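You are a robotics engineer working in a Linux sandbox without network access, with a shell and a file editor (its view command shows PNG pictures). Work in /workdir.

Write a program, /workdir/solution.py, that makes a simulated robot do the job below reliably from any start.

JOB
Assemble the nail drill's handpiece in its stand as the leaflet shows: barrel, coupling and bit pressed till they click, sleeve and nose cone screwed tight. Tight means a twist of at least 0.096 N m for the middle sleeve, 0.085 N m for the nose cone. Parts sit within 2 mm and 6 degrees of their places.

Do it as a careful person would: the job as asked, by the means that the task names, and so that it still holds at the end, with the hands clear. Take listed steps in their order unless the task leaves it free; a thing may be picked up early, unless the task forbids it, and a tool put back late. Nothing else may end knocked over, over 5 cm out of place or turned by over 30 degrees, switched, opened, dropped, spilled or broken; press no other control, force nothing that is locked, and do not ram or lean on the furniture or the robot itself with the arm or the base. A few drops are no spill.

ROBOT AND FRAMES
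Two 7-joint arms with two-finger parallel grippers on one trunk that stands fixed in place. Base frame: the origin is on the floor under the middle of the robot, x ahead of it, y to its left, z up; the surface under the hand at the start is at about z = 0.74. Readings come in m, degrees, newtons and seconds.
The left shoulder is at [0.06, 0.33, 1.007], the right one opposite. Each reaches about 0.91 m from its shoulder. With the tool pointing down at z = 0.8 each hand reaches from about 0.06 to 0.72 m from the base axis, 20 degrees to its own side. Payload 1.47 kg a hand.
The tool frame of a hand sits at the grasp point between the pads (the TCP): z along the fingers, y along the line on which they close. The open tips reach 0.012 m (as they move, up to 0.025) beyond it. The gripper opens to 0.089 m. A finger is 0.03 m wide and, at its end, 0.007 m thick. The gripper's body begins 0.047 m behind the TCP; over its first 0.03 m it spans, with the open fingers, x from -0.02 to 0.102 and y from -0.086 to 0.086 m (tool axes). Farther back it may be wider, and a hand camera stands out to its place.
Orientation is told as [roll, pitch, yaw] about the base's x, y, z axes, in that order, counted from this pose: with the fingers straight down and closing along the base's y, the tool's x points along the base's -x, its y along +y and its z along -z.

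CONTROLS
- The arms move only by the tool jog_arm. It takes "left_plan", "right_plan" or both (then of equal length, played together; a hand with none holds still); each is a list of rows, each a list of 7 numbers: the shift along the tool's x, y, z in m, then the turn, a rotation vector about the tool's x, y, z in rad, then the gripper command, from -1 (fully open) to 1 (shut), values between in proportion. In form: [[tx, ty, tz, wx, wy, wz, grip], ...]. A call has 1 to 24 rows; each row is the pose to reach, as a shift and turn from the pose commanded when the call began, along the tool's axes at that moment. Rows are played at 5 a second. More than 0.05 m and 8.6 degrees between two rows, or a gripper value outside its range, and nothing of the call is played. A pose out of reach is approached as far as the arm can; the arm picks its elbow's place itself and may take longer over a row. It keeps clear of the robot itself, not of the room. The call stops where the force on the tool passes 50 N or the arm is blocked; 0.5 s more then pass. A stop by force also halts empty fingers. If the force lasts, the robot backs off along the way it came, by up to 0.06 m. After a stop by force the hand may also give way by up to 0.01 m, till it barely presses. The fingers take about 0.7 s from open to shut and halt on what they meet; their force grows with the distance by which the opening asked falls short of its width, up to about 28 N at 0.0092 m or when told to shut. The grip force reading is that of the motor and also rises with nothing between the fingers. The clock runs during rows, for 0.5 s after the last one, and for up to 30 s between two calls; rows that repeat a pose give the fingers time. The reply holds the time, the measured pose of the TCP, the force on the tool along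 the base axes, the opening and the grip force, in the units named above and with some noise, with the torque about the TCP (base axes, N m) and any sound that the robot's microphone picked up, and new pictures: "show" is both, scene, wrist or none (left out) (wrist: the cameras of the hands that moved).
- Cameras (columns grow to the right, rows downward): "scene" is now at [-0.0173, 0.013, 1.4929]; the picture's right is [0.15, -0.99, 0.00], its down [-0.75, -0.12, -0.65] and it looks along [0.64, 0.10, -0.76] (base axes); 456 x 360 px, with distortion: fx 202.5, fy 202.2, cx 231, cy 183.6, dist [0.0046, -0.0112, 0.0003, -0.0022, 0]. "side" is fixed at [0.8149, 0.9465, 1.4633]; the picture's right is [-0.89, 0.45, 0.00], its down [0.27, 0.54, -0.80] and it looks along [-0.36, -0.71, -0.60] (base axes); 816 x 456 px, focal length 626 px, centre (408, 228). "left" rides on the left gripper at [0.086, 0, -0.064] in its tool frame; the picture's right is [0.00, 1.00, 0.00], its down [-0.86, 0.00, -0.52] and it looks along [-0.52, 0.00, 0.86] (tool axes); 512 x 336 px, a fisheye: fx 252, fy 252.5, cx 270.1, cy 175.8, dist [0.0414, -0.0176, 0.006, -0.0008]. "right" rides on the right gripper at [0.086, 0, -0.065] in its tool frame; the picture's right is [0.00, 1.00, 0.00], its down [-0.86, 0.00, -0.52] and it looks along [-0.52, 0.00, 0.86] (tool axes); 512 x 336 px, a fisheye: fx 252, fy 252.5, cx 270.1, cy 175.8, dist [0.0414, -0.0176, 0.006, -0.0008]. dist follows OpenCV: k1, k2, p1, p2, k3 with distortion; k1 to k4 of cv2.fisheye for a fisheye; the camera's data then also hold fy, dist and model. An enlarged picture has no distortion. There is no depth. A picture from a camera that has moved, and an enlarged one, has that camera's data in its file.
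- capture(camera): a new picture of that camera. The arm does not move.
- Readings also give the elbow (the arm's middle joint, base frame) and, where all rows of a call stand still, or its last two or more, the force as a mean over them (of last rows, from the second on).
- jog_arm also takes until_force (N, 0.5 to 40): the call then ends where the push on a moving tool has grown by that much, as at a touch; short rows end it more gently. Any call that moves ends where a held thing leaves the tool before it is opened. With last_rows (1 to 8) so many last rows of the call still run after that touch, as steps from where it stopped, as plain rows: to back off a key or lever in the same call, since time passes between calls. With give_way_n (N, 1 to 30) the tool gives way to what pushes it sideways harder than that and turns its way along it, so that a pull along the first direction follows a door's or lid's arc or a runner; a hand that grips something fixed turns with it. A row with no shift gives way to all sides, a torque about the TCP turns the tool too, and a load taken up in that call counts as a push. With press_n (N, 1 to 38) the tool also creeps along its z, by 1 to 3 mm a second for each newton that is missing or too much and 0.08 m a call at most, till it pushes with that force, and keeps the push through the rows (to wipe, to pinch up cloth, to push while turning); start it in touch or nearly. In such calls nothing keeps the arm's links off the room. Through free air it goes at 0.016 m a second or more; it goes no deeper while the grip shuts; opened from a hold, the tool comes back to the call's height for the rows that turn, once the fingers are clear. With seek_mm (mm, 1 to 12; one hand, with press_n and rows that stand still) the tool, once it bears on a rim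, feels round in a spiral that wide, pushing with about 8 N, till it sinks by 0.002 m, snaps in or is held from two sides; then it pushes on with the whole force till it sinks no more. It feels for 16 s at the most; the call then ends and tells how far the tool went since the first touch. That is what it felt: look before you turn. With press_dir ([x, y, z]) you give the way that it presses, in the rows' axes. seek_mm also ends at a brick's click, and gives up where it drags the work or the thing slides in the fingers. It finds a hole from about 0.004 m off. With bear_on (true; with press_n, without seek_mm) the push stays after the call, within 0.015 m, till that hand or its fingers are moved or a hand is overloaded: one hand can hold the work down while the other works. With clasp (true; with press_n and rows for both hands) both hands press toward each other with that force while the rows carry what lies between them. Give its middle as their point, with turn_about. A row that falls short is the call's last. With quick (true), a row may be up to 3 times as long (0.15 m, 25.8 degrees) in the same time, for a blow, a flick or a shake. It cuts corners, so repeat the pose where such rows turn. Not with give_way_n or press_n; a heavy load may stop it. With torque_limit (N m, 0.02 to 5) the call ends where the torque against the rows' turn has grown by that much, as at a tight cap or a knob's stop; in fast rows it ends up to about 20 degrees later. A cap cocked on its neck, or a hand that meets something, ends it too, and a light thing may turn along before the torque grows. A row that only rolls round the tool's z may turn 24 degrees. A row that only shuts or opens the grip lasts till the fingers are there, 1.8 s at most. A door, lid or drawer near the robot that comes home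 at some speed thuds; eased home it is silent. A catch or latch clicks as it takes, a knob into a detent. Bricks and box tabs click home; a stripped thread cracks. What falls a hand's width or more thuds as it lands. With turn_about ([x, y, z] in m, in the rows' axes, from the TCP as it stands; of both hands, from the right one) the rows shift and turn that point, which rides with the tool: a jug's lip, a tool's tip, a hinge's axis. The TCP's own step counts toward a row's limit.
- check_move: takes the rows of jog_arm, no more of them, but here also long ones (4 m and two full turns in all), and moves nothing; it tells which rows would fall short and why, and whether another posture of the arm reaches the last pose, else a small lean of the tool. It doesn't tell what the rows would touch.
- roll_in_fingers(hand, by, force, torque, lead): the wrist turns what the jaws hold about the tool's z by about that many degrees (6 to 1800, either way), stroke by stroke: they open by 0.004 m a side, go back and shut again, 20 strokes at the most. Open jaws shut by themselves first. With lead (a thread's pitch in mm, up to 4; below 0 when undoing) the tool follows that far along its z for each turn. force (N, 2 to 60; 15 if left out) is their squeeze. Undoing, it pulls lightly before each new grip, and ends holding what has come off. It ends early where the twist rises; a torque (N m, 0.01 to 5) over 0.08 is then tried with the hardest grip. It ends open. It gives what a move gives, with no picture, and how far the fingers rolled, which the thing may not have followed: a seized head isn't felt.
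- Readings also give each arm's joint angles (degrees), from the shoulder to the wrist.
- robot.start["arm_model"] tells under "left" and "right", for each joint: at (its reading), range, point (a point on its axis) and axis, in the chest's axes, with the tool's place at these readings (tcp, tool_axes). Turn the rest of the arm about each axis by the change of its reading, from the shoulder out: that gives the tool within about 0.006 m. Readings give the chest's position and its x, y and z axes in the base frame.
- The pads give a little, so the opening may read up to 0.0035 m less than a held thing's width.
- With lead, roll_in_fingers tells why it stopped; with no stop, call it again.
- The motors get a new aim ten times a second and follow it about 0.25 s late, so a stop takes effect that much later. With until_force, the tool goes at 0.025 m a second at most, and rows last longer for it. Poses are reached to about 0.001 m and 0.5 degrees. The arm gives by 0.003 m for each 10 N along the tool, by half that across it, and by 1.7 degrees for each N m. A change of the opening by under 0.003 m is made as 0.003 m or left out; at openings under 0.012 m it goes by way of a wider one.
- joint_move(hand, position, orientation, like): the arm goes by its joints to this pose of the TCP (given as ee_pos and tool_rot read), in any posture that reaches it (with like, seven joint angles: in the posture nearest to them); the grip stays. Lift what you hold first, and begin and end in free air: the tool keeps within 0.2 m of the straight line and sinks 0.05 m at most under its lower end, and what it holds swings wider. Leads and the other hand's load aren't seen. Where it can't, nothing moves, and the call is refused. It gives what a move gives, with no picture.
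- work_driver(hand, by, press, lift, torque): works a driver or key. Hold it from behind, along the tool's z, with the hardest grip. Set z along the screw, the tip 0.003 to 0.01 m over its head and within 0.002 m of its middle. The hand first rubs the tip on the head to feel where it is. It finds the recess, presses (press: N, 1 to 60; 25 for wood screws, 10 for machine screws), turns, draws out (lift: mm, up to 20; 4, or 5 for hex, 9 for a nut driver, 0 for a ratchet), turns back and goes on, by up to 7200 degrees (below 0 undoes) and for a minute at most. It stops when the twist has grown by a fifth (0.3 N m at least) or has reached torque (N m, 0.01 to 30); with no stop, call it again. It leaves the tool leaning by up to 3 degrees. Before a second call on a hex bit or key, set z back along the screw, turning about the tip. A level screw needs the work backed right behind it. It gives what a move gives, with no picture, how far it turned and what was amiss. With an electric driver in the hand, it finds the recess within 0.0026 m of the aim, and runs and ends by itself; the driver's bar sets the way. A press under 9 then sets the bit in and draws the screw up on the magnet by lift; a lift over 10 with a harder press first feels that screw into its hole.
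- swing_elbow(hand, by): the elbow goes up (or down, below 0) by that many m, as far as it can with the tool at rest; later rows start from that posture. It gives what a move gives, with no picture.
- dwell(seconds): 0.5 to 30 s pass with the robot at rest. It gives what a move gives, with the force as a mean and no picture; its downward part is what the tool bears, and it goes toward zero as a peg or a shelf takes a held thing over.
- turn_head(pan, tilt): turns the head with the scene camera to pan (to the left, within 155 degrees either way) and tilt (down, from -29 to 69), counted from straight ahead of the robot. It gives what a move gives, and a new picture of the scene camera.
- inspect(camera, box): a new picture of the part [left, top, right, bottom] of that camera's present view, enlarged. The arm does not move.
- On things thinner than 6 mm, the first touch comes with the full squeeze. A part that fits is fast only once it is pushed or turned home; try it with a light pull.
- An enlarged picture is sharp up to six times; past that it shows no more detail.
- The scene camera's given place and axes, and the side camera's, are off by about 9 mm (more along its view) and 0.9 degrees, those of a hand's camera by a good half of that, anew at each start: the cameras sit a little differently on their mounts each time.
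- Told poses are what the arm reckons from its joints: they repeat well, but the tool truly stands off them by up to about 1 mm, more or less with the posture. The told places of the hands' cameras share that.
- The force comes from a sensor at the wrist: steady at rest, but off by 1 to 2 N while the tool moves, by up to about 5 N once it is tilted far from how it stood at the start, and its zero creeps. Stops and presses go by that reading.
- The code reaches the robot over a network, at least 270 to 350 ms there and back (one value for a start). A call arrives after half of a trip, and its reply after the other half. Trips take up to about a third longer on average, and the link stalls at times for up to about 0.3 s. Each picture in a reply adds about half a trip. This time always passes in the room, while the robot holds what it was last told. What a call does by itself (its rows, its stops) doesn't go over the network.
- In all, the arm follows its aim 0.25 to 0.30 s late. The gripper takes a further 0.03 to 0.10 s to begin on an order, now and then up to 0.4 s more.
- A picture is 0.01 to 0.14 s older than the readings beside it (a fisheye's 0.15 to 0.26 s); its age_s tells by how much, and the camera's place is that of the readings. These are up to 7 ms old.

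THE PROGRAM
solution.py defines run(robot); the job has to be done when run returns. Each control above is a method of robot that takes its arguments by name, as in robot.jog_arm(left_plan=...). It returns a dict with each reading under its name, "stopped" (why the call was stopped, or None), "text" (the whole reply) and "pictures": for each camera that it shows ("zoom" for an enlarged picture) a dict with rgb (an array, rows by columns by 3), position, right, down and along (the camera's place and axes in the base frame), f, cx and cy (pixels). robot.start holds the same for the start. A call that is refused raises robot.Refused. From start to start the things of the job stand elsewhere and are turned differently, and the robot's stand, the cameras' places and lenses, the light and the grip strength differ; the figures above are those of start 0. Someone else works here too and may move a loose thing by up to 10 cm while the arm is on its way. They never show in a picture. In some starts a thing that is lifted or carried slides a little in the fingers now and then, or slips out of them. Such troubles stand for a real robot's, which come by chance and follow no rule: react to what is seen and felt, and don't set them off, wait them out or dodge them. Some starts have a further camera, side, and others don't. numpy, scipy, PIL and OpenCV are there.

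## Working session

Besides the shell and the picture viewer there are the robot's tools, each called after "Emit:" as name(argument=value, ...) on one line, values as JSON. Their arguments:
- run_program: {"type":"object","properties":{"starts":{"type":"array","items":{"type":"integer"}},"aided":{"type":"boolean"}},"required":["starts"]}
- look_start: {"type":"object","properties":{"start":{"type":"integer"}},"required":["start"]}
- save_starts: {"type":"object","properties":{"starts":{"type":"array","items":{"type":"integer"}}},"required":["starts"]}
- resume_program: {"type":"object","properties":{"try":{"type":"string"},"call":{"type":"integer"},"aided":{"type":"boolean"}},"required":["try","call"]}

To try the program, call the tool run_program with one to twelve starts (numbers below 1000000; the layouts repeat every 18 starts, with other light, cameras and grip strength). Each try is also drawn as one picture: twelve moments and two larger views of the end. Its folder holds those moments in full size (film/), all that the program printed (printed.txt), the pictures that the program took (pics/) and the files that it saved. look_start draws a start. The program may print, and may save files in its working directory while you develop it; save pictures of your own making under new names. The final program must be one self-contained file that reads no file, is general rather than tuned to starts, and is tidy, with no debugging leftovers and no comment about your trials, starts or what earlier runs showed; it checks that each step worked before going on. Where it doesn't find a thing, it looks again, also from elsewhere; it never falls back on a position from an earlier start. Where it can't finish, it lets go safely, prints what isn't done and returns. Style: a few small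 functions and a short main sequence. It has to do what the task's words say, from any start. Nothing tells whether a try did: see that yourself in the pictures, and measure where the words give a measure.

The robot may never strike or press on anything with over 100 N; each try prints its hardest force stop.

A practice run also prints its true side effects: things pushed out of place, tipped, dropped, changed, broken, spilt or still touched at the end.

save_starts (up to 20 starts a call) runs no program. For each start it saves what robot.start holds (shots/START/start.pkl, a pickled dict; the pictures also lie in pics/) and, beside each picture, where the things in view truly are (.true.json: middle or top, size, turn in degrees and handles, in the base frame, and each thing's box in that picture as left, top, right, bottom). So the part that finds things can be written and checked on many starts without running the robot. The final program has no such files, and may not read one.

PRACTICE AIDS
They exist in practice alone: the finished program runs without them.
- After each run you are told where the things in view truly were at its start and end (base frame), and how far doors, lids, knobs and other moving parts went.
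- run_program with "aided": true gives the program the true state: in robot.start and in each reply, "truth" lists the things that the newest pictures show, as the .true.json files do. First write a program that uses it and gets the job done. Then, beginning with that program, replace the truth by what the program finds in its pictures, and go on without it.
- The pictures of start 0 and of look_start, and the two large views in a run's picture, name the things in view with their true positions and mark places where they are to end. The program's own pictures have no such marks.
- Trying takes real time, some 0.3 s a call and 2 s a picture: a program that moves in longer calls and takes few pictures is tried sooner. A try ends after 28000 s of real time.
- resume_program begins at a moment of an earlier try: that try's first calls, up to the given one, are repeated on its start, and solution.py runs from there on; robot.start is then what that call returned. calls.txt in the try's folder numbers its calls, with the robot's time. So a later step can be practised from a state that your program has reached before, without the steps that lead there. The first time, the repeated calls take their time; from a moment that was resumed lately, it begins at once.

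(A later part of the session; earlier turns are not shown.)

```bash
cd /workdir && cat dev/45_scene.py dev/50_seeing.py
```

```text
# ---------------------------------------------------------------- finding things in pictures

def placements(xs, ys, z, yaws=(0,)):
    poses = np.repeat([turn(UP, yaw) for yaw in yaws], len(xs) * len(ys), 0)
    poses[:, :3, 3] = np.tile(grid(xs, ys, [z]), (len(yaws), 1))
    return poses


def best_placement(view, feature, inside, outside, poses):
    """Of many poses, the one that best puts some points where a feature of the picture is high and others where it is low."""
    feature = cv2.GaussianBlur(feature.astype(np.float32), (0, 0), 1.5)
    high, low = (sample(feature, view.pixels(apply(poses, points))) for points in (inside, outside))
    return poses[np.sqrt(np.clip(high - low, 0, None) * (high * low != 0)).mean(1).argmax()]


def slid(view, part, where, reach):
    """The level shift of a pose, within some reach, that best suits a view, led by its score."""
    steps = np.arange(-reach, reach, 2 * MM)
    shifts = grid(steps, steps, *[[0]] * 4)
    match = Match(view, *part.outline(where, view.eye, count=120), part.middle(where))
    scores = match.sums(shifts, 4 * MM * np.eye(6)[:2]) / max(match.count, 20)
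    return scores.max(), pose(shifts[scores.argmax(), :3]) @ where


def cloth(view, scale):
    """The pixels of a heap of pink cloth, at a scale in pixels to the millimetre."""
    red, green, blue = np.moveaxis((view.rgb + 5) / view.white, 2, 0)
    mask = binary_fill_holes((red > 1.12 * green) & (blue > 1.02 * green)).astype(np.uint8)
    for operation, size in ((cv2.MORPH_CLOSE, 12), (cv2.MORPH_OPEN, 34), (cv2.MORPH_DILATE, 6)):
        mask = cv2.morphologyEx(mask, operation, disc(size * scale))
    return mask


def disc(size):
    return cv2.getStructuringElement(cv2.MORPH_ELLIPSE, (int(size) | 1,) * 2)


def white_in(view, bench):
    """The colour in which a camera sees white, judged from the board."""
    colours = view.colours(apply(bench.board, grid(*np.outer(BOARD[:2] - 0.01, np.linspace(-1, 1, 30)), [0])))
    return np.sqrt(3) * unit(np.median(unit(colours[colours.all(1)]), 0) / BOARD_TINT)


def read_scene(view, bench):
    """Places the board, the stand, the leaflet and any heap of cloth roughly, and tells whether their outlines are there."""
    red, _, blue = np.moveaxis(np.log(view.rgb + 5), 2, 0)
    xs, ys, yaws = np.arange(0.42, 0.8, 0.01), np.arange(-0.3, 0.35, 0.01), range(-20, 21, 4)
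    board = best_placement(view, blue - red, rim(BOARD, -0.014), rim(BOARD, 0.014), placements(xs, ys, bench.table + 2 * BOARD[2], yaws))
    board, board_score = fit_lines(BOARD_LINES, board, [view], 0.004, 1.5)
    leaflet = best_placement(view, blue, *(apply(LEAFLET_LEAN, rim(LEAFLET, gap)) for gap in (-0.012, 0.012)),
                             placements(xs[:25] - xs[0] + board[0, 3] + 0.08, ys, bench.table, yaws))
    leaflet, leaflet_score = fit_lines(LEAFLET_LINES, leaflet, [view], 0.006, 2)
    anchors = apply(board, grid(np.arange(-0.16, 0.17, 0.08), np.arange(-0.24, 0.25, 0.08), [STAND_FOOT]))
    stand = max((slid(view, STAND, pose(anchor), 0.045) for anchor in anchors), key=first)[1]
    stand, stand_score = fit(STAND, stand, [view], 0.003, rise=1e-4)
    say('  scene', board_score, leaflet_score, stand_score)
    if min(board_score, leaflet_score, stand_score) < 0.1:
        return False
    bench.board, bench.leaflet, bench.stand = board, leaflet, stand
    view.white = white_in(view, bench)
    ground, scale = view.ground(bench.table + 0.055), MM * view.focal / norm(board[:3, 3] - view.eye)
    depth = cv2.distanceTransform(cloth(view, scale) & (ground[..., 0] < 0.95), cv2.DIST_L2, 5)
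    middle = ground.reshape(-1, 3)[depth.argmax()]
    radius = depth.max() * norm(middle - view.eye) / view.focal
    bench.clutter = [Solid(pose([*middle[:2], bench.table]), share * radius, height)
                     for share, height in ((1, 0.04), (0.87, 0.07), (0.72, 0.1), (0.55, 0.13)) if radius > 0.04]
    return True


def lumps(view, bench, hand):
    """Places in a view from above where edges of all directions meet that no known thing accounts for,
    each with its strength. Thin bright lettering is rubbed out first."""
    ground, middle = view.ground(bench.table + 0.018), len(view.rgb) // 2
    scale = MM * view.focal / norm(ground[middle, middle] - view.eye)
    rubbed = cv2.morphologyEx(view.rgb, cv2.MORPH_OPEN, disc(3.6 * scale))
    vectors = edge_vectors(np.where((view.rgb - rubbed).min(2, keepdims=True) > 0.5 * np.ptp(view.rgb - rubbed, axis=2)[..., None],
                                    rubbed, view.rgb))
    vectors /= (norm(vectors, axis=2) + 5)[..., None]
    known = [solid for solid in bench.things() if solid not in bench.clutter]
    known += [Solid(pose(corner), 4 * MM, 9 * MM) for corner in apply(bench.board, rim(BOARD, 0, 1))]
    vectors[view.cover(known, 2.5 * MM) | view.cover(hand, 6 * MM) | (cloth(view, scale) > 0)] = 0
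    mixed = (cv2.GaussianBlur(norm(vectors, axis=2), (0, 0), 8 * scale)
             - norm(cv2.GaussianBlur(vectors, (0, 0), 8 * scale), axis=2)).astype(np.float32)
    peaks = (mixed == cv2.dilate(mixed, np.ones((int(25 * scale),) * 2))) & (mixed > 0.12)
    peaks &= (ground[..., 0] > 0.3) & (abs(ground[..., 1]) < 0.62)
    return sorted(zip(mixed[peaks], ground[peaks]), key=first, reverse=True)


def resting(part, axis, floor):
    """A part's pose with its middle over a point of the floor and its lowest edge on that."""
    radii, heights = part.section.T
    lowest = (heights * axis[2] - radii * norm(axis[:2])).min()
    return along(floor - lowest * UP - axis * [1, 1, 0] * part.length / 2, axis)


def flipped(part, where):
    return where @ pose([0, 0, part.length]) @ turn([1, 0, 0], 180)


def judged(bench, part, where, views, shift, tilt, apparent):
    """A part's pose fitted to the views, led by a score for its outline and its colour."""
    blinds = [solid for solid in bench.things(part) if solid.distance(part.middle(where)) < 0.06]
    where, score = fit(part, where, views, shift, tilt, blinds=blinds, apparent=apparent, rounds=18)
    return score * part.likeness(where, views, blinds), part, where


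def weight(guess):
    """A guess's score, favouring a large part over a small one that fits a piece of it."""
    score, part, _ = guess
    return score * (part.length + 2 * part.radius) ** 0.25


def guesses(bench, part, view, place):
    """The likeliest poses in one view of a part near a place: standing, lying, leaning, or on its holder."""
    floor, short = bench.floor(place), part.length < 0.035
    lying = [apply(turn(np.cross(view.eye - place, axis), dip), axis)
             for axis in map(heading, range(0, 360, 12 if short else 6)) for dip in (-18, 0, 18)]
    leaning = [heading(azimuth, 62) for azimuth in range(0, 360, 45) if short]
    starts = []
    for axes, reach, count in (([UP, -UP], 0.03, 2), (lying, part.length / 2 + 0.012, 4), (leaning, 0.025, 1)):
        found = [slid(view, part, resting(part, axis, floor), reach) for axis in axes]
        starts += [where for _, where in sorted(found, key=first)[-count:]]
    if norm(bench.holder(part) - floor) < 0.03:
        starts += [pose(bench.holder(part) + rise * MM * UP) for rise in (0, HOLDERS[part][3])]
    return [judged(bench, part, where, [view], 0.007, 14, 0.0015) for where in starts]


def sinking(bench, part, where):
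    """How far a part seems to sink into the table or the board."""
    return max(0, -min(solid.distance(apply(where, rings(part.section, 30))).min() for solid in bench.surfaces()))


def bore_edges(where, view):
    """How much of the throats of the coupling's two unlike bores a view shows where a pose has them."""
    points, lines = COUPLING.outline(where, view.eye)
    x, y, z = apply(inverse(where), points).T
    inner = (np.hypot(x, y) < 4 * MM) & (z > 0.5 * MM)
    return Match(view, points[inner], lines[inner], where[:3, 3]).sums(np.zeros((1, 6)))[0]


def confirmed(bench, found, views):
    """The best of the guesses, either way round and at any depth along the first view's line of sight."""
    def likely(guess):
        return weight(guess) * np.clip(1.3 - sinking(bench, *guess[1:]) / 0.008, 0.3, 1)

    found, tried = sorted(found, key=weight), []
    rivals = {guess[1]: guess for guess in found[:-2] if guess[1] is not found[-1][1]}
    for _, part, where in found[-2:] + sorted(rivals.values(), key=weight)[-2:]:
        sight = unit(part.middle(where) - views[0].eye)
        tried += [judged(bench, part, pose(depth * sight) @ start, views, 0.004, 8, 0.002)
                  for start in (where, flipped(part, where)) for depth in (-0.008, 0, 0.008)]
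    _, part, where = max(tried, key=likely)
    fine = [judged(bench, part, start, views, 0.0007, 2, 0.0005) for start in (where, flipped(part, where)) * 2]
    confirmed.tried = tried + fine
    score, part, where = max(fine, key=likely)
    if part is COUPLING:
        where = max(where, flipped(part, where), key=lambda way: sum(bore_edges(way, view) for view in views))
    return score, part, where


# ---------------------------------------------------------------- looking

def park(arm, bench):
    """Takes a hand back to its own side, out of the other's way and of the head's view."""
    rest = pose([0.33, arm.side * 0.42, 1.0], TOOL_DOWN)
    if norm(arm.tool[:3, 3] - rest[:3, 3]) > 0.01:
        arm.reach([rest], bench.solids())


def aim(arm, bench, target, directions, distance, costs=0.0, subject=None, headroom=0.0):
    """Points a hand's camera at a target from the easiest of some directions that leave the view of it free."""
    rays = target + np.array(directions)[:, None] * np.linspace(0.025, distance, 40)[:, None]
    free = clearance(bench.things(subject) + arm.other.solids(), rays, 0.0)
    costs = costs + np.clip(3 - free / 0.005, 0, 9)
    goals = np.array([arm.looks(target, direction, distance) for direction in directions])
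    arm.reach(goals.reshape(-1, 4, 4), bench.solids() + [bench.layer(headroom)], np.repeat(costs, goals.shape[1]), room=0.015)


def look(arm, bench, target, directions, distance, size, costs=0.0, subject=None):
    """A picture of a target, taken from over the height of any part that has not been found yet."""
    park(arm.other, bench)
    aim(arm, bench, target, directions, distance, costs, subject, headroom=0.07)
    return arm.picture(target, size)


def look_down(arm, bench, target, size):
    return look(arm, bench, target, [heading(azimuth, 76) for azimuth in (180, 135, 225)], 1.15 * size, size)


def overview(rig, bench):
    """Reads the layout of the table with the head's camera."""
    for arm in rig.arms:
        park(arm, bench)
    for pan in (0, 15, -15):
        shot = rig.call("turn_head", pan=pan, tilt=48)["pictures"]["scene"]
        bounds = View(shot).pixels([(0.55, 0.6, bench.table), (0.55, -0.6, bench.table), (0.3, 0, bench.table), (1.05, 0, 1.05)])
        box = np.clip([bounds.min(0), bounds.max(0)], 0, shot["rgb"].shape[1::-1]).astype(int).ravel().tolist()
        if read_scene(View(rig.call("inspect", camera="scene", box=box)["pictures"]["zoom"]), bench):
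            return
    raise Trouble("the lesson board, the stand and the leaflet were not all seen")


def calibrate(arm, bench):
    """Finds how the hand's camera sits on its mount, and where the stand is, from views all round the stand."""
    tools, sightings = [], []

    def misfits(guess):
        seen = np.array(tools) @ twist(guess[:6]) @ inverse(np.array(tools)) @ sightings
        return np.r_[(seen[:, :3, 3] - guess[6:]).ravel() / (0.6 * MM), seen[:, :2, 2].ravel() / 0.003,
                     guess[:3] / 0.005, guess[3:6] / 0.009]

    for azimuth, elevation, distance in ((0, 70, 0.3), (90, 45, 0.22), (20, 42, 0.2), (60, 28, 0.23), (0, 21, 0.26)):
        directions = [heading(180 - arm.side * (azimuth + off), elevation + up) for up in (0, 8) for off in (0, -12, 12)]
        view = look(arm, bench, STAND.middle(bench.stand), directions, distance, 0.16 if tools else 0.32, [0, 0.5, 0.5, 2, 2, 2], STAND)
        rough = bench.stand if tools else slid(view, STAND, bench.stand, 0.11)[1]
        where, score = max((fit(STAND, rough, [view], shift, 0.6, blinds=bench.stack(STAND), rounds=21)
                            for shift in (0.003, 0.006, 0.012)), key=last)
        say('  calib', arm.name, azimuth, elevation, where[:3, 3], score)
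        if score > 0.25:
            tools.append(arm.tool)
            sightings.append(arm.tool @ inverse(arm.mount_error) @ inverse(arm.tool) @ where)
            solution = least_squares(misfits, np.r_[np.zeros(6), where[:3, 3]], loss="soft_l1", x_scale=0.005).x
            arm.mount_error, bench.stand = twist(solution[:6]), pose(solution[6:])
    if len(tools) < 4:
        raise Trouble("the stand was not seen well enough")
    say('  calibrated', solution, abs(misfits(solution)[:3 * len(tools)] * 0.6).max())


def get_bearings(rig, bench):
    """Finds the stand, the board and the leaflet: roughly with the head, then closely with each hand."""
    TAG[0] = 'scene'
    overview(rig, bench)
    views = []
    for arm in rig.arms:
        TAG[0] = 'calib'
        before = bench.stand
        calibrate(arm, bench)
        error = bench.stand @ inverse(before)
        bench.table, bench.board, bench.leaflet = bench.table + error[2, 3], error @ bench.board, error @ bench.leaflet
        bench.clutter = [Solid(error @ solid.where, *solid.half) for solid in bench.clutter]
        TAG[0] = 'board'
        views.append(look_down(arm, bench, apply(bench.board, [0.04, arm.side * 0.17, 0]), 0.3))
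        arm.white = white_in(views[-1], bench)
        say('  white', arm.white)
    bench.board = fit_lines(BOARD_LINES, bench.board, views, 0.003, 0.8)[0]
    bench.leaflet = fit_lines(LEAFLET_LINES, bench.leaflet, views, 0.004, 1)[0]


def nearer(rig, place):
    return rig.left if place[1] > 0 else rig.right


def close_look(arm, bench, target, directions, size, costs=0.0, subject=None):
    """A picture of a loose part, in which cloth and the known things count for nothing."""
    view = look(arm, bench, target, directions, 0.2, size, costs, subject)
    known = [solid for solid in bench.things()[1:] if solid not in bench.clutter and max(solid.half) > 5 * MM]
    view.ignored = view.cover(known, MM) | (cloth(view, MM * view.focal / 0.2) > 0)
    return view


def examine(arm, bench, place):
    """Tells from two close views which part is at a place, if any, and notes its pose."""
    TAG[0] = 'examine'; NOTE.update(place=place, loose={p.name: w for p, w in bench.loose.items()})
    view = close_look(arm, bench, place, [heading(azimuth, 58) for azimuth in range(0, 360, 30)], 0.14)
    found = [guess for part in LEAFLET_ORDER if part not in bench.fitted for guess in guesses(bench, part, view, place)]
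    score, part, where = max(found, key=weight)
    say('  examine', arm.name, place, part.name, score)
    if score < 0.16:
        return
    sides = np.array([heading(azimuth, elevation) for azimuth in range(0, 360, 30) for elevation in (32, 44)])
    costs = 8 * (sides @ unit(view.eye - place)) ** 4 + 4 * sides[:, 2] + 3 * (1 - abs(sides @ where[:3, 2])) * (part is COUPLING)
    TAG[0] = 'second'
    score, part, where = confirmed(bench, found, [view, close_look(arm, bench, part.middle(where), sides, 0.1, costs, part)])
    tell_found(score, part, where, confirmed.tried)
    if score > (0.35 if part in bench.loose else 0.19 if part is CONE else 0.27):
        where = flipped(part, where) if part is RING and where[2, 2] < 0 else where
        bench.loose[part] = pose(sinking(bench, part, where) * UP) @ where
        bench.clutter = [solid for solid in bench.clutter if solid.distance(part.middle(where)) > 0.025]


def loosen(arm, bench, part):
    """Notes how a part that sits wrongly on the stack lies there, so that it will be taken off again."""
    where = pose(bench.on_axis(bench.fitted.pop(part)))
    views = [close_look(arm, bench, part.middle(where), [heading(180 - arm.side * (azimuth + off), elevation) for off in (0, -15, 15)], 0.1)
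             for azimuth, elevation in ((0, 55), (80, 25))]
    score, _, seen = confirmed(bench, [(1, part, where)], views)
    say('  loosen', score, (seen - where)[:3, 3] * 1e3, seen[:3, 2])
    if score > 0.19:
        bench.loose[part] = seen
    else:
        bench.lose(part, where[:3, 3])


def survey(rig, bench, stations, least):
    """The places, strongest first, where pictures from over some stations show something unknown."""
    for station in stations:
        arm = nearer(rig, station)
        TAG[0] = 'survey'; NOTE.update(loose={p.name: w for p, w in bench.loose.items()})
        with contextlib.suppress(Trouble):
            found = lumps(look_down(arm, bench, station, 0.28), bench, hand_solids(arm.tool, arm.opening))
            say('  survey', station, [round(float(s), 2) for s, _ in found[:8]])
            yield from (place for strength, place in found if strength > least)


def leads(rig, bench, wanted):
    """Where to look for parts: where they last were, round the board, on their holders, and all over the table."""
    latest = [bench.lost[part] for part in wanted if part in bench.lost]
    close = apply(bench.board, [(x * side, y, 0) for y, side in ((-0.33, 1), (-0.11, -1), (0.11, 1), (0.33, -1)) for x in (-0.1, 0.1)])
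    wide = grid([0.42, 0.6, 0.78], np.arange(-0.5, 0.51, 0.2), [bench.table])
    if latest:
        close, wide = (sorted(stations, key=lambda station: norm(station - latest[0])) for stations in (close, wide))
    yield from latest
    yield from survey(rig, bench, [*latest, *close], 0.27)
    yield from (bench.holder(part) + 0.015 * UP for part in wanted if part not in bench.loose)
    yield from survey(rig, bench, wide, 0.2)


def search(rig, bench, wanted):
    """Looks until the wanted parts are found or no place is left to look at."""
    tried = []
    for place in leads(rig, bench, wanted):
        known = [solid for part, where in bench.loose.items() for solid in part.solids(where)]
        if clearance(known, place[None, None], 0)[0] > 0.008 and sum(norm(place - other) < 0.015 for other in tried) < 2:
            tried.append(place)
            with contextlib.suppress(Trouble):
                examine(nearer(rig, place), bench, place)
        if all(part in bench.loose for part in wanted):
            return
```

```bash
cd /workdir && cat dev/60_grasp.py dev/70_handling.py dev/hooks.py dev/main.py
```

```text
# ---------------------------------------------------------------- grasps

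def grasps(part, slants):
    """Ways to take a part between the pads: tool poses in the part's frame, the kind of each (its slant to the
    part's axis and the camera's side), and a cost that is low for a long hold well inside the pads."""
    found, tip = [], fingertip(2 * part.radius)
    heights = np.arange(*part.grip, 0.25 * MM)
    for kind, (slant, roll) in enumerate(itertools.product(slants, (0, 180))):
        axes = turn([0, 1, 0], 180 - slant) @ turn(UP, roll)
        step = np.clip(part.length / 16, 0.7 * MM, 3 * MM)
        for height, depth in grid(np.arange(part.grip[0] - 9 * MM, part.grip[1] + 11 * MM, step), [2.5, 4, 6, 9, 13] if slant else [0]):
            tool = pose([0, 0, height]) @ axes @ pose([0, 0, depth * MM - tip])
            x, _, z = apply(inverse(tool), np.outer(heights, UP)).T
            inside = np.minimum.reduce([15 * MM - abs(x), tip - z, z - tip + 36 * MM, (tip - z + 12.6 * MM - abs(x)) / 1.41])
            hold = 0.25 * MM * (inside > 0.7 * MM).sum()
            if hold >= min(7 * MM, 0.4 * (part.grip[1] - part.grip[0])) and inside.max() > 2.4 * MM:
                hidden = max(0.0, 8 * MM - heights[inside > 0].min())
                cost = 8 * MM / min(hold, 22 * MM) + 2 * MM / min(inside.max(), 7 * MM) + 90 * hidden + slant / 150
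                found.append((tool, kind, cost))
    return [np.array(column) for column in zip(*found)]


def hand_room(tools, opening, solids, near):
    """The clearance of the fingers at many tool poses near one point, and that of the rest of the hand, less a margin."""
    close = [solid for solid in solids if solid.distance(near) < 0.11]
    fingers = finger_balls(opening)
    return np.minimum(clearance(close, apply(tools, fingers[:, :3]), fingers[:, 3]),
                      clearance(solids, apply(tools, HAND_BALLS[:, :3]), HAND_BALLS[:, 3]) - 6 * MM)


def spins(where, azimuths):
    """The same body of revolution, turned about its axis."""
    return np.array([where @ turn(UP, azimuth) for azimuth in azimuths])


def plan_grasp(arm, bench, part, docks, slack, slants, dock_cost=None):
    """The cheapest grasp that suits both where the part lies and one of the docks, the poses in which it may be put
    down. Gives the cost, the tool's pose and posture for picking, and the opening to come with."""
    where, solids, width = bench.loose[part], bench.solids(without=part), part.width
    relations, kinds, costs = grasps(part, slants)
    room = hand_room(pose(slack * UP) @ docks[0] @ relations, width + 3 * MM, solids, docks[0][:3, 3])
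    costs = costs + np.where(room > 0.7 * MM, 1.5 * MM / np.clip(room, 0.7 * MM, 4 * MM), np.inf)
    options = []
    for kind in np.unique(kinds[np.isfinite(costs)]):
        usable = np.flatnonzero((kinds == kind) & np.isfinite(costs))
        goals = docks @ relations[usable[costs[usable].argmin()]]
        strain = arm.chain.postures(goals, solids)[1] + (dock_cost(arm, goals) if dock_cost else 0)
        docking = strain[hand_room(goals, width, solids, docks[0][:3, 3]) > -slack].min(initial=np.inf)
        for spin in spins(along(where[:3, 3], where[:3, 2], UP + [0.01, 0, 0]), range(0, 360, 10)) if docking < np.inf else []:
            tools = spin @ relations[usable]
            if tools[0, 2, 2] < -0.25:
                rooms = np.array([hand_room(tools, width + 2 * gap, solids, where[:3, 3]) for gap in (2 * MM, 4.5 * MM)])
                totals = np.where(rooms > 0.8 * MM, costs[usable] + 3 * MM / np.clip(rooms, 0.8 * MM, 4 * MM) + [[0.8], [0]], np.inf)
                wide, best = np.unravel_index(totals.argmin(), totals.shape)
                options.append((totals.min() + 0.5 * docking, tools[best], width + (4 * MM, 9 * MM)[wide]))
    options = [option for option in options if option[0] < np.inf]
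    if not options:
        return np.inf, None, None, None
    totals, tools, openings = (np.array(column) for column in zip(*options))
    joints, strain = arm.chain.postures(tools, solids)
    totals += 0.5 * strain + 0.3 * RANDOM.random(len(totals))
    for best in np.argsort(totals)[:np.isfinite(totals).sum()]:
        way = tools[best] @ np.array([pose([0, 0, -back]) for back in (0.005, 0.012, 0.025, 0.04, 0.06)])
        if hand_room(way, openings[best], solids, where[:3, 3]).min() > 0.5 * MM:
            return totals[best], tools[best], joints[best], openings[best]
    return np.inf, None, None, None


def sprawl(arm, tools):
    """A cost for tool poses over the stack that is low where the hand leaves the other one a view across it."""
    wanted = heading(180 - arm.side * 50)
    return 4 * (tools[:, :3, 1] @ wanted) ** 2 + 1 - (tools[:, :3, :3] @ [0.3, 0, -1]) @ wanted


def docks_at(place):
    return spins(pose(place), range(0, 360, 15))


def free_spot(bench, part):
    """A clear place on the table in front of the board that both hands reach."""
    spots = apply(bench.board, grid(np.arange(-0.22, -0.149, 0.02), np.arange(-0.2, 0.21, 0.02), [0.02]))
    others = [solid for other, where in bench.loose.items() if other is not part for solid in other.solids(where)]
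    costs = norm(spots[:, :2] - [0.45, 0], axis=1) - 5 * np.minimum(clearance(others, spots[:, None], 0), 0.09)
    return np.r_[spots[costs.argmin(), :2], bench.table]


def lying_docks(bench, part, rolls):
    """Poses of a part that lies on a free spot with its top toward the robot."""
    poses = [resting(part, axis, free_spot(bench, part)) for axis in map(heading, (180, 150, 210, 120, 240))]
    return np.array([along(where[:3, 3], where[:3, 2], -UP) @ turn(UP, roll) for roll in rolls for where in poses])


def plan_pick(rig, bench, part):
    """The arm and the grasp for taking a part to the stack or, where none suits both ends of that way, for laying it
    on a free spot. Gives the docks on that spot too, or None."""
    lying = lying_docks(bench, part, (0, -25, 25))
    routes = [(0, None, (docks_at(bench.on_axis(part.seat)), part.slack, (0, 15, 30, 45, 60, 70, 80, 90), sprawl)),
              (6, lying, (lying, 0, (45, 60, 75, 90, 105, 120, 135)))]
    best = (np.inf,)
    for extra, docks, terms in routes:
        for arm in rig.arms if best[0] > extra + 3 else []:
            cost, *grasp = plan_grasp(arm, bench, part, *terms)
            say('  plan', arm.name, extra, cost)
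            if cost + extra < best[0]:
                best = (cost + extra, arm, grasp, docks)
    if best[0] == np.inf:
        bench.lose(part, part.middle(bench.loose[part]))
        raise Trouble(f"no way was found to take the {part.name}")
    return best[1:]


# ---------------------------------------------------------------- picking and carrying

def take_hold(arm, part, where):
    """Notes how a part sits in the hand: the pads have centred it."""
    held = inverse(arm.tool) @ where
    middle, axis = part.middle(held) * [1, 0, 1], unit(held[:3, 2] * [1, 0, 1])
    arm.held = along(middle - axis * part.length / 2, axis, UP + [1e-3, 0, 0])
    arm.load = np.array([[*apply(arm.held, [0, 0, z]), r] for r, z0, z1 in part.bands
                         for z in np.linspace(min(z0 + r / 2, z1), max(z1 - r / 2, z0), 4)])
    arm.source = arm.tool @ arm.held


def pick(arm, bench, part, tool, joints, opening):
    """Takes a part up, after a last look at whether it is still there."""
    TAG[0] = 'pick ' + part.name
    where, above = bench.loose[part], tool @ pose([0, 0, -0.06])
    park(arm.other, bench)
    arm.travel(above, arm.chain.solve(above[None], joints[None])[0][0], bench.solids())
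    arm.jog(opening=opening)
    blinds = hand_solids(arm.tool, arm.opening) + bench.solids(without=part)
    view = arm.picture(part.middle(where), part.length + 0.03)
    seen, score = fit(part, where, [view], 0.0015, 1.5, 0.0003, blinds)
    say('  last look', score, (part.middle(seen) - part.middle(where)) * 1e3, angle(seen[:3, 2], where[:3, 2]))
    DEBUG([view], [(part, seen)], blinds)
    bench.lose(part, part.middle(where))
    if score < 0.25:
        raise Trouble(f"the {part.name} is not where it was")
    tool = seen @ inverse(where) @ tool
    blocked = arm.jog(tool @ pose([0, 0, -0.025]), pace=0.005, until_force=8)["stopped"]
    blocked = blocked or arm.jog(tool, pace=0.003, until_force=6)["stopped"]
    say('  at grasp', (inverse(tool) @ arm.tool)[:3, 3] * 1e3, arm.reading('contact_force'), blocked)
    if norm((arm.tool - tool)[:3, 3]) < 3.5 * MM:
        arm.jog(opening=0, hold=1)
    say('  closed', arm.opening, arm.reading('finger_force'), arm.reading('contact_force'))
    if not -3.5 * MM < arm.opening - part.width < 2 * MM:
        arm.jog(opening=opening)
        arm.jog(above, pace=0.01)
        raise Trouble(f"the fingers missed the {part.name}")
    take_hold(arm, part, seen)
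    arm.jog(arm.shifted(0.025 * UP), pace=0.004)
    arm.jog(arm.shifted(0.04 * UP), pace=0.015)
    say('  lifted', arm.opening, arm.reading('contact_force'))


def let_go(arm, part):
    """Opens the fingers a little and draws the hand away."""
    arm.held, arm.load = None, np.zeros((0, 4))
    arm.jog(opening=part.width + 8 * MM, hold=1)
    arm.jog(pose(0.05 * UP) @ arm.tool @ pose([0, 0, -0.015]), pace=0.012)


def put_down(arm, bench, part, docks):
    """Sets the held part down in the easiest of several poses, sooner in the first ones."""
    goals = docks @ inverse(arm.held)
    low = hand_room(goals, part.width, bench.solids(), docks[0][:3, 3]) < -MM
    park(arm.other, bench)
    costs = 3 * goals[:, 2, 2] + 50 * low + np.linspace(0, 4, len(docks))
    goal = goals[arm.reach(pose(0.04 * UP) @ goals, bench.solids(), costs, room=0.005)]
    arm.jog(pose(-2 * MM * UP) @ goal, pace=0.002, until_force=5)
    say('  put down', (arm.tool - goal)[:3, 3] * 1e3, arm.reading('contact_force'))
    bench.lose(part, part.middle(arm.tool @ arm.held))
    let_go(arm, part)


def fetch(rig, bench, part):
    """Takes a part up in a grasp that suits the stack, by way of the table if need be, and gives the arm that has it."""
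    for _ in range(3):
        if part not in bench.loose:
            search(rig, bench, [part])
        if part not in bench.loose:
            break
        arm, grasp, docks = plan_pick(rig, bench, part)
        say('  grasp', arm.name, grasp[2], (inverse(bench.loose[part]) @ grasp[0])[:3, 2:].T.round(3), 'direct' if docks is None else 'staged')
        pick(arm, bench, part, *grasp)
        if docks is None:
            return arm
        put_down(arm, bench, part, docks)
    raise Trouble(f"the {part.name} could not be fetched")


def free_hands(rig, bench, part):
    """Puts a part that is still held down, or notes where it slipped out."""
    for arm in rig.arms:
        if arm.held is not None and arm.opening > 1.2 * MM:
            standing = docks_at(free_spot(bench, part)) if part.length < 8 * part.radius else []
            with contextlib.suppress(Trouble):
                arm.jog(arm.shifted(0.03 * UP))
                put_down(arm, bench, part, np.array([*standing, *lying_docks(bench, part, range(0, 360, 30)), arm.source]))
        if arm.held is not None and arm.opening < 1.2 * MM:
            bench.lose(part, part.middle(arm.tool @ arm.held))
            arm.held, arm.load = None, np.zeros((0, 4))

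import pickle, time, traceback
_out = open('out.txt', 'w') if 'NOLOG' not in globals() else None
LOG = []
TRUTH = {}
T0 = time.time()
def say(*a):
    print('%4d' % (time.time() - T0), ' '.join(str(np.round(x, 4).tolist()) if isinstance(x, (np.ndarray, float)) else str(x) for x in a), file=_out, flush=True)
def note_truth(r):
    for t in r.get('truth') or []:
        TRUTH[t['name']] = t
_call = Rig.call
NCALL = [0]
TAG = ['']
NOTE = {}
def call(self, control, **a):
    try:
        r = _call(self, control, **a)
    except Trouble as e:
        say('  !refused', e); raise
    NCALL[0] += 1
    if r.get('time', 0) > 1900: raise SystemError('time cap')
    note_truth(r)
    extra = [l for l in r['text'].split('\n') if not l.startswith(('left_', 'right_', 'chest', 'head', 'time', 'left joints', 'right joints', 'stops so far', 'hardest press'))]
    if control not in ('inspect', 'capture', 'turn_head', 'check_move') and (extra or r['stopped']):
        say('  #%d' % NCALL[0], control, ' | '.join(extra)[:500])
    if control == 'inspect':
        shot = dict(r['pictures']['zoom']); shot['png'] = cv2.imencode('.png', shot.pop('rgb'))[1]
        arm = getattr(self, a['camera'], None)
        LOG.append(dict(note=dict(NOTE), tag=TAG[0], n=NCALL[0], cam=a['camera'], box=a['box'], shot=shot, mount=None if arm is None else arm.mount_error, white=None if arm is None else arm.white,
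                        tools={x.name: x.tool for x in self.arms}, widths={x.name: x.opening for x in self.arms}, truth=dict(TRUTH)))
    return r
Rig.call = call
JOGS = []
_jog = Arm.jog
def jog(self, *goals, **k):
    before = self.tool
    r = _jog(self, *goals, **k)
    if goals: JOGS.append((self.name, NCALL[0], TAG[0], before, goals[-1], self.tool, k, r['stopped'], self.reading('contact_force'), self.joints))
    return r
Arm.jog = jog
def save_log():
    pickle.dump(JOGS, open('jogs.pkl', 'wb'))
    pickle.dump(LOG, open('log.pkl', 'wb'))
SIZES = {'handpiece stand': 'stand', 'drill motor': 'motor', 'ball bearing': 'bearing', 'chuck spindle': 'spindle', 'lock ring': 'ring', 'handpiece barrel': 'barrel',
         'shaft coupling': 'coupling', 'middle sleeve': 'sleeve', 'nose cone': 'cone', 'carbide barrel bit': 'bit'}
import io, base64, zlib
def _rebuild(name, state):
    o = globals()[name].__new__(globals()[name]); vars(o).update(state); return o
class _P(pickle.Pickler):
    def persistent_id(s, o):
        if isinstance(o, Part): return 'part:' + o.name
        if isinstance(o, Arm): return 'arm:' + o.name
        if o is Bench or o is Solid or o is View: return 'class:' + o.__name__
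def checkpoint(label, rig, bench, **extra):
    start = {k: v for k, v in START[0].items() if k not in ('pictures', 'truth')}
    start.update({k: v for k, v in rig.readings.items() if k not in ('pictures', 'truth')})
    start['pictures'] = {k: {**v, 'rgb': np.zeros(v['rgb'].shape, np.uint8)} for k, v in START[0]['pictures'].items()}
    arms = {a.name: {k: v for k, v in vars(a).items() if k not in ('rig', 'other', 'chain', 'lens')} for a in rig.arms}
    f = io.BytesIO(); pickle.dump((start, NCALL[0], dict(TRUTH)), f); _P(f).dump((bench, arms, extra))
    open('cp_%03d_%s.txt' % (NCALL[0], label.replace(' ', '_')), 'w').write(base64.b64encode(zlib.compress(f.getvalue())).decode())
    say('== checkpoint', NCALL[0], label, 't', rig.readings['time'])
START = [None]
def restore(robot):
    f = io.BytesIO(zlib.decompress(base64.b64decode(STATE))); start, NCALL[0], truth = pickle.load(f); TRUTH.update(truth)
    START[0] = start
    class Old: pass
    old = Old(); old.start = start
    rig = Rig(old); rig.robot = robot; rig.readings.update(robot.start if robot else {})
    class U(pickle.Unpickler):
        def persistent_load(s, i):
            kind, name = i.split(':')
            if kind == 'class': return globals()[name]
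            return getattr(rig, name) if kind == 'arm' else {**{p.name: p for p in LEAFLET_ORDER + [STAND]}, 'sleeve': SLEEVE}[name]
        def find_class(s, module, name):
            return globals()[name] if name in ('Bench', 'Solid', 'View') else super().find_class(module, name)
    bench, arms, extra = U(f).load()
    for a in rig.arms: vars(a).update(arms[a.name])
    return rig, bench, extra
def _reduce_class(cls):
    return cls
LONG = {'handpiece barrel': BARREL, 'drill motor': MOTOR, 'shaft coupling': COUPLING, 'middle sleeve': SLEEVE, 'ball bearing': BEARING,
        'chuck spindle': SPINDLE, 'lock ring': RING, 'nose cone': CONE, 'carbide barrel bit': BIT, 'handpiece stand': STAND}
def true_place(part):
    return np.array(TRUTH[{v: k for k, v in LONG.items()}[part]]['centre'])
def tell_truth(*parts):
    for n, p in LONG.items():
        if p in parts and n in TRUTH: t = TRUTH[n]; say('   truth', p.name, t['centre'], 'yaw', t.get('yaw'), 'tilt', t.get('tilt'), t.get('foot_top_z'))
def DEBUG(views, items, blinds=()):
    ims = []
    for v in views:
        im = v.rgb.astype(np.uint8)
        for k, (p, w) in enumerate(items):
            pts = p.outline(w, v.eye, list(blinds) + [s for q, u in items if q is not p for s in q.solids(u)])[0]
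            for u in v.pixels(pts) if len(pts) else []:
                if 0 <= u[0] < im.shape[1] - 1 and 0 <= u[1] < im.shape[0] - 1: im[int(round(u[1])), int(round(u[0]))] = [(0, 255, 0), (255, 255, 0)][k > 0]
        ims.append(im)
    cv2.imwrite('d_%03d_%s.jpg' % (NCALL[0], TAG[0].replace(' ', '_')), np.hstack(ims)[..., ::-1], [cv2.IMWRITE_JPEG_QUALITY, 92, cv2.IMWRITE_JPEG_SAMPLING_FACTOR, cv2.IMWRITE_JPEG_SAMPLING_FACTOR_444])

def tell_found(score, part, where, tried):
    alt = max([f[0] for f in tried if f[1] is not part] + [0]); flip = max([f[0] for f in tried if f[1] is part and f[2][:3, 2] @ where[:3, 2] < 0] + [0])
    name = {v: k for k, v in LONG.items()}[part]
    err = 'err %.1f tilt %d/%d' % (norm(part.middle(where) - TRUTH[name]['centre']) * 1e3, angle(where[:3, 2], UP), TRUTH[name]['tilt']) if name in TRUTH else ''
    say('    #%d found %s %.2f alt %.2f flip %.2f' % (NCALL[0], part.name, score, alt, flip), err, part.middle(where).round(3), where[:3, 2].round(2))

_run = run
def run(robot):
    START[0] = robot.start; note_truth(robot.start)
    try:
        _run(robot)
    except Exception:
        say(traceback.format_exc())
    save_log()
```

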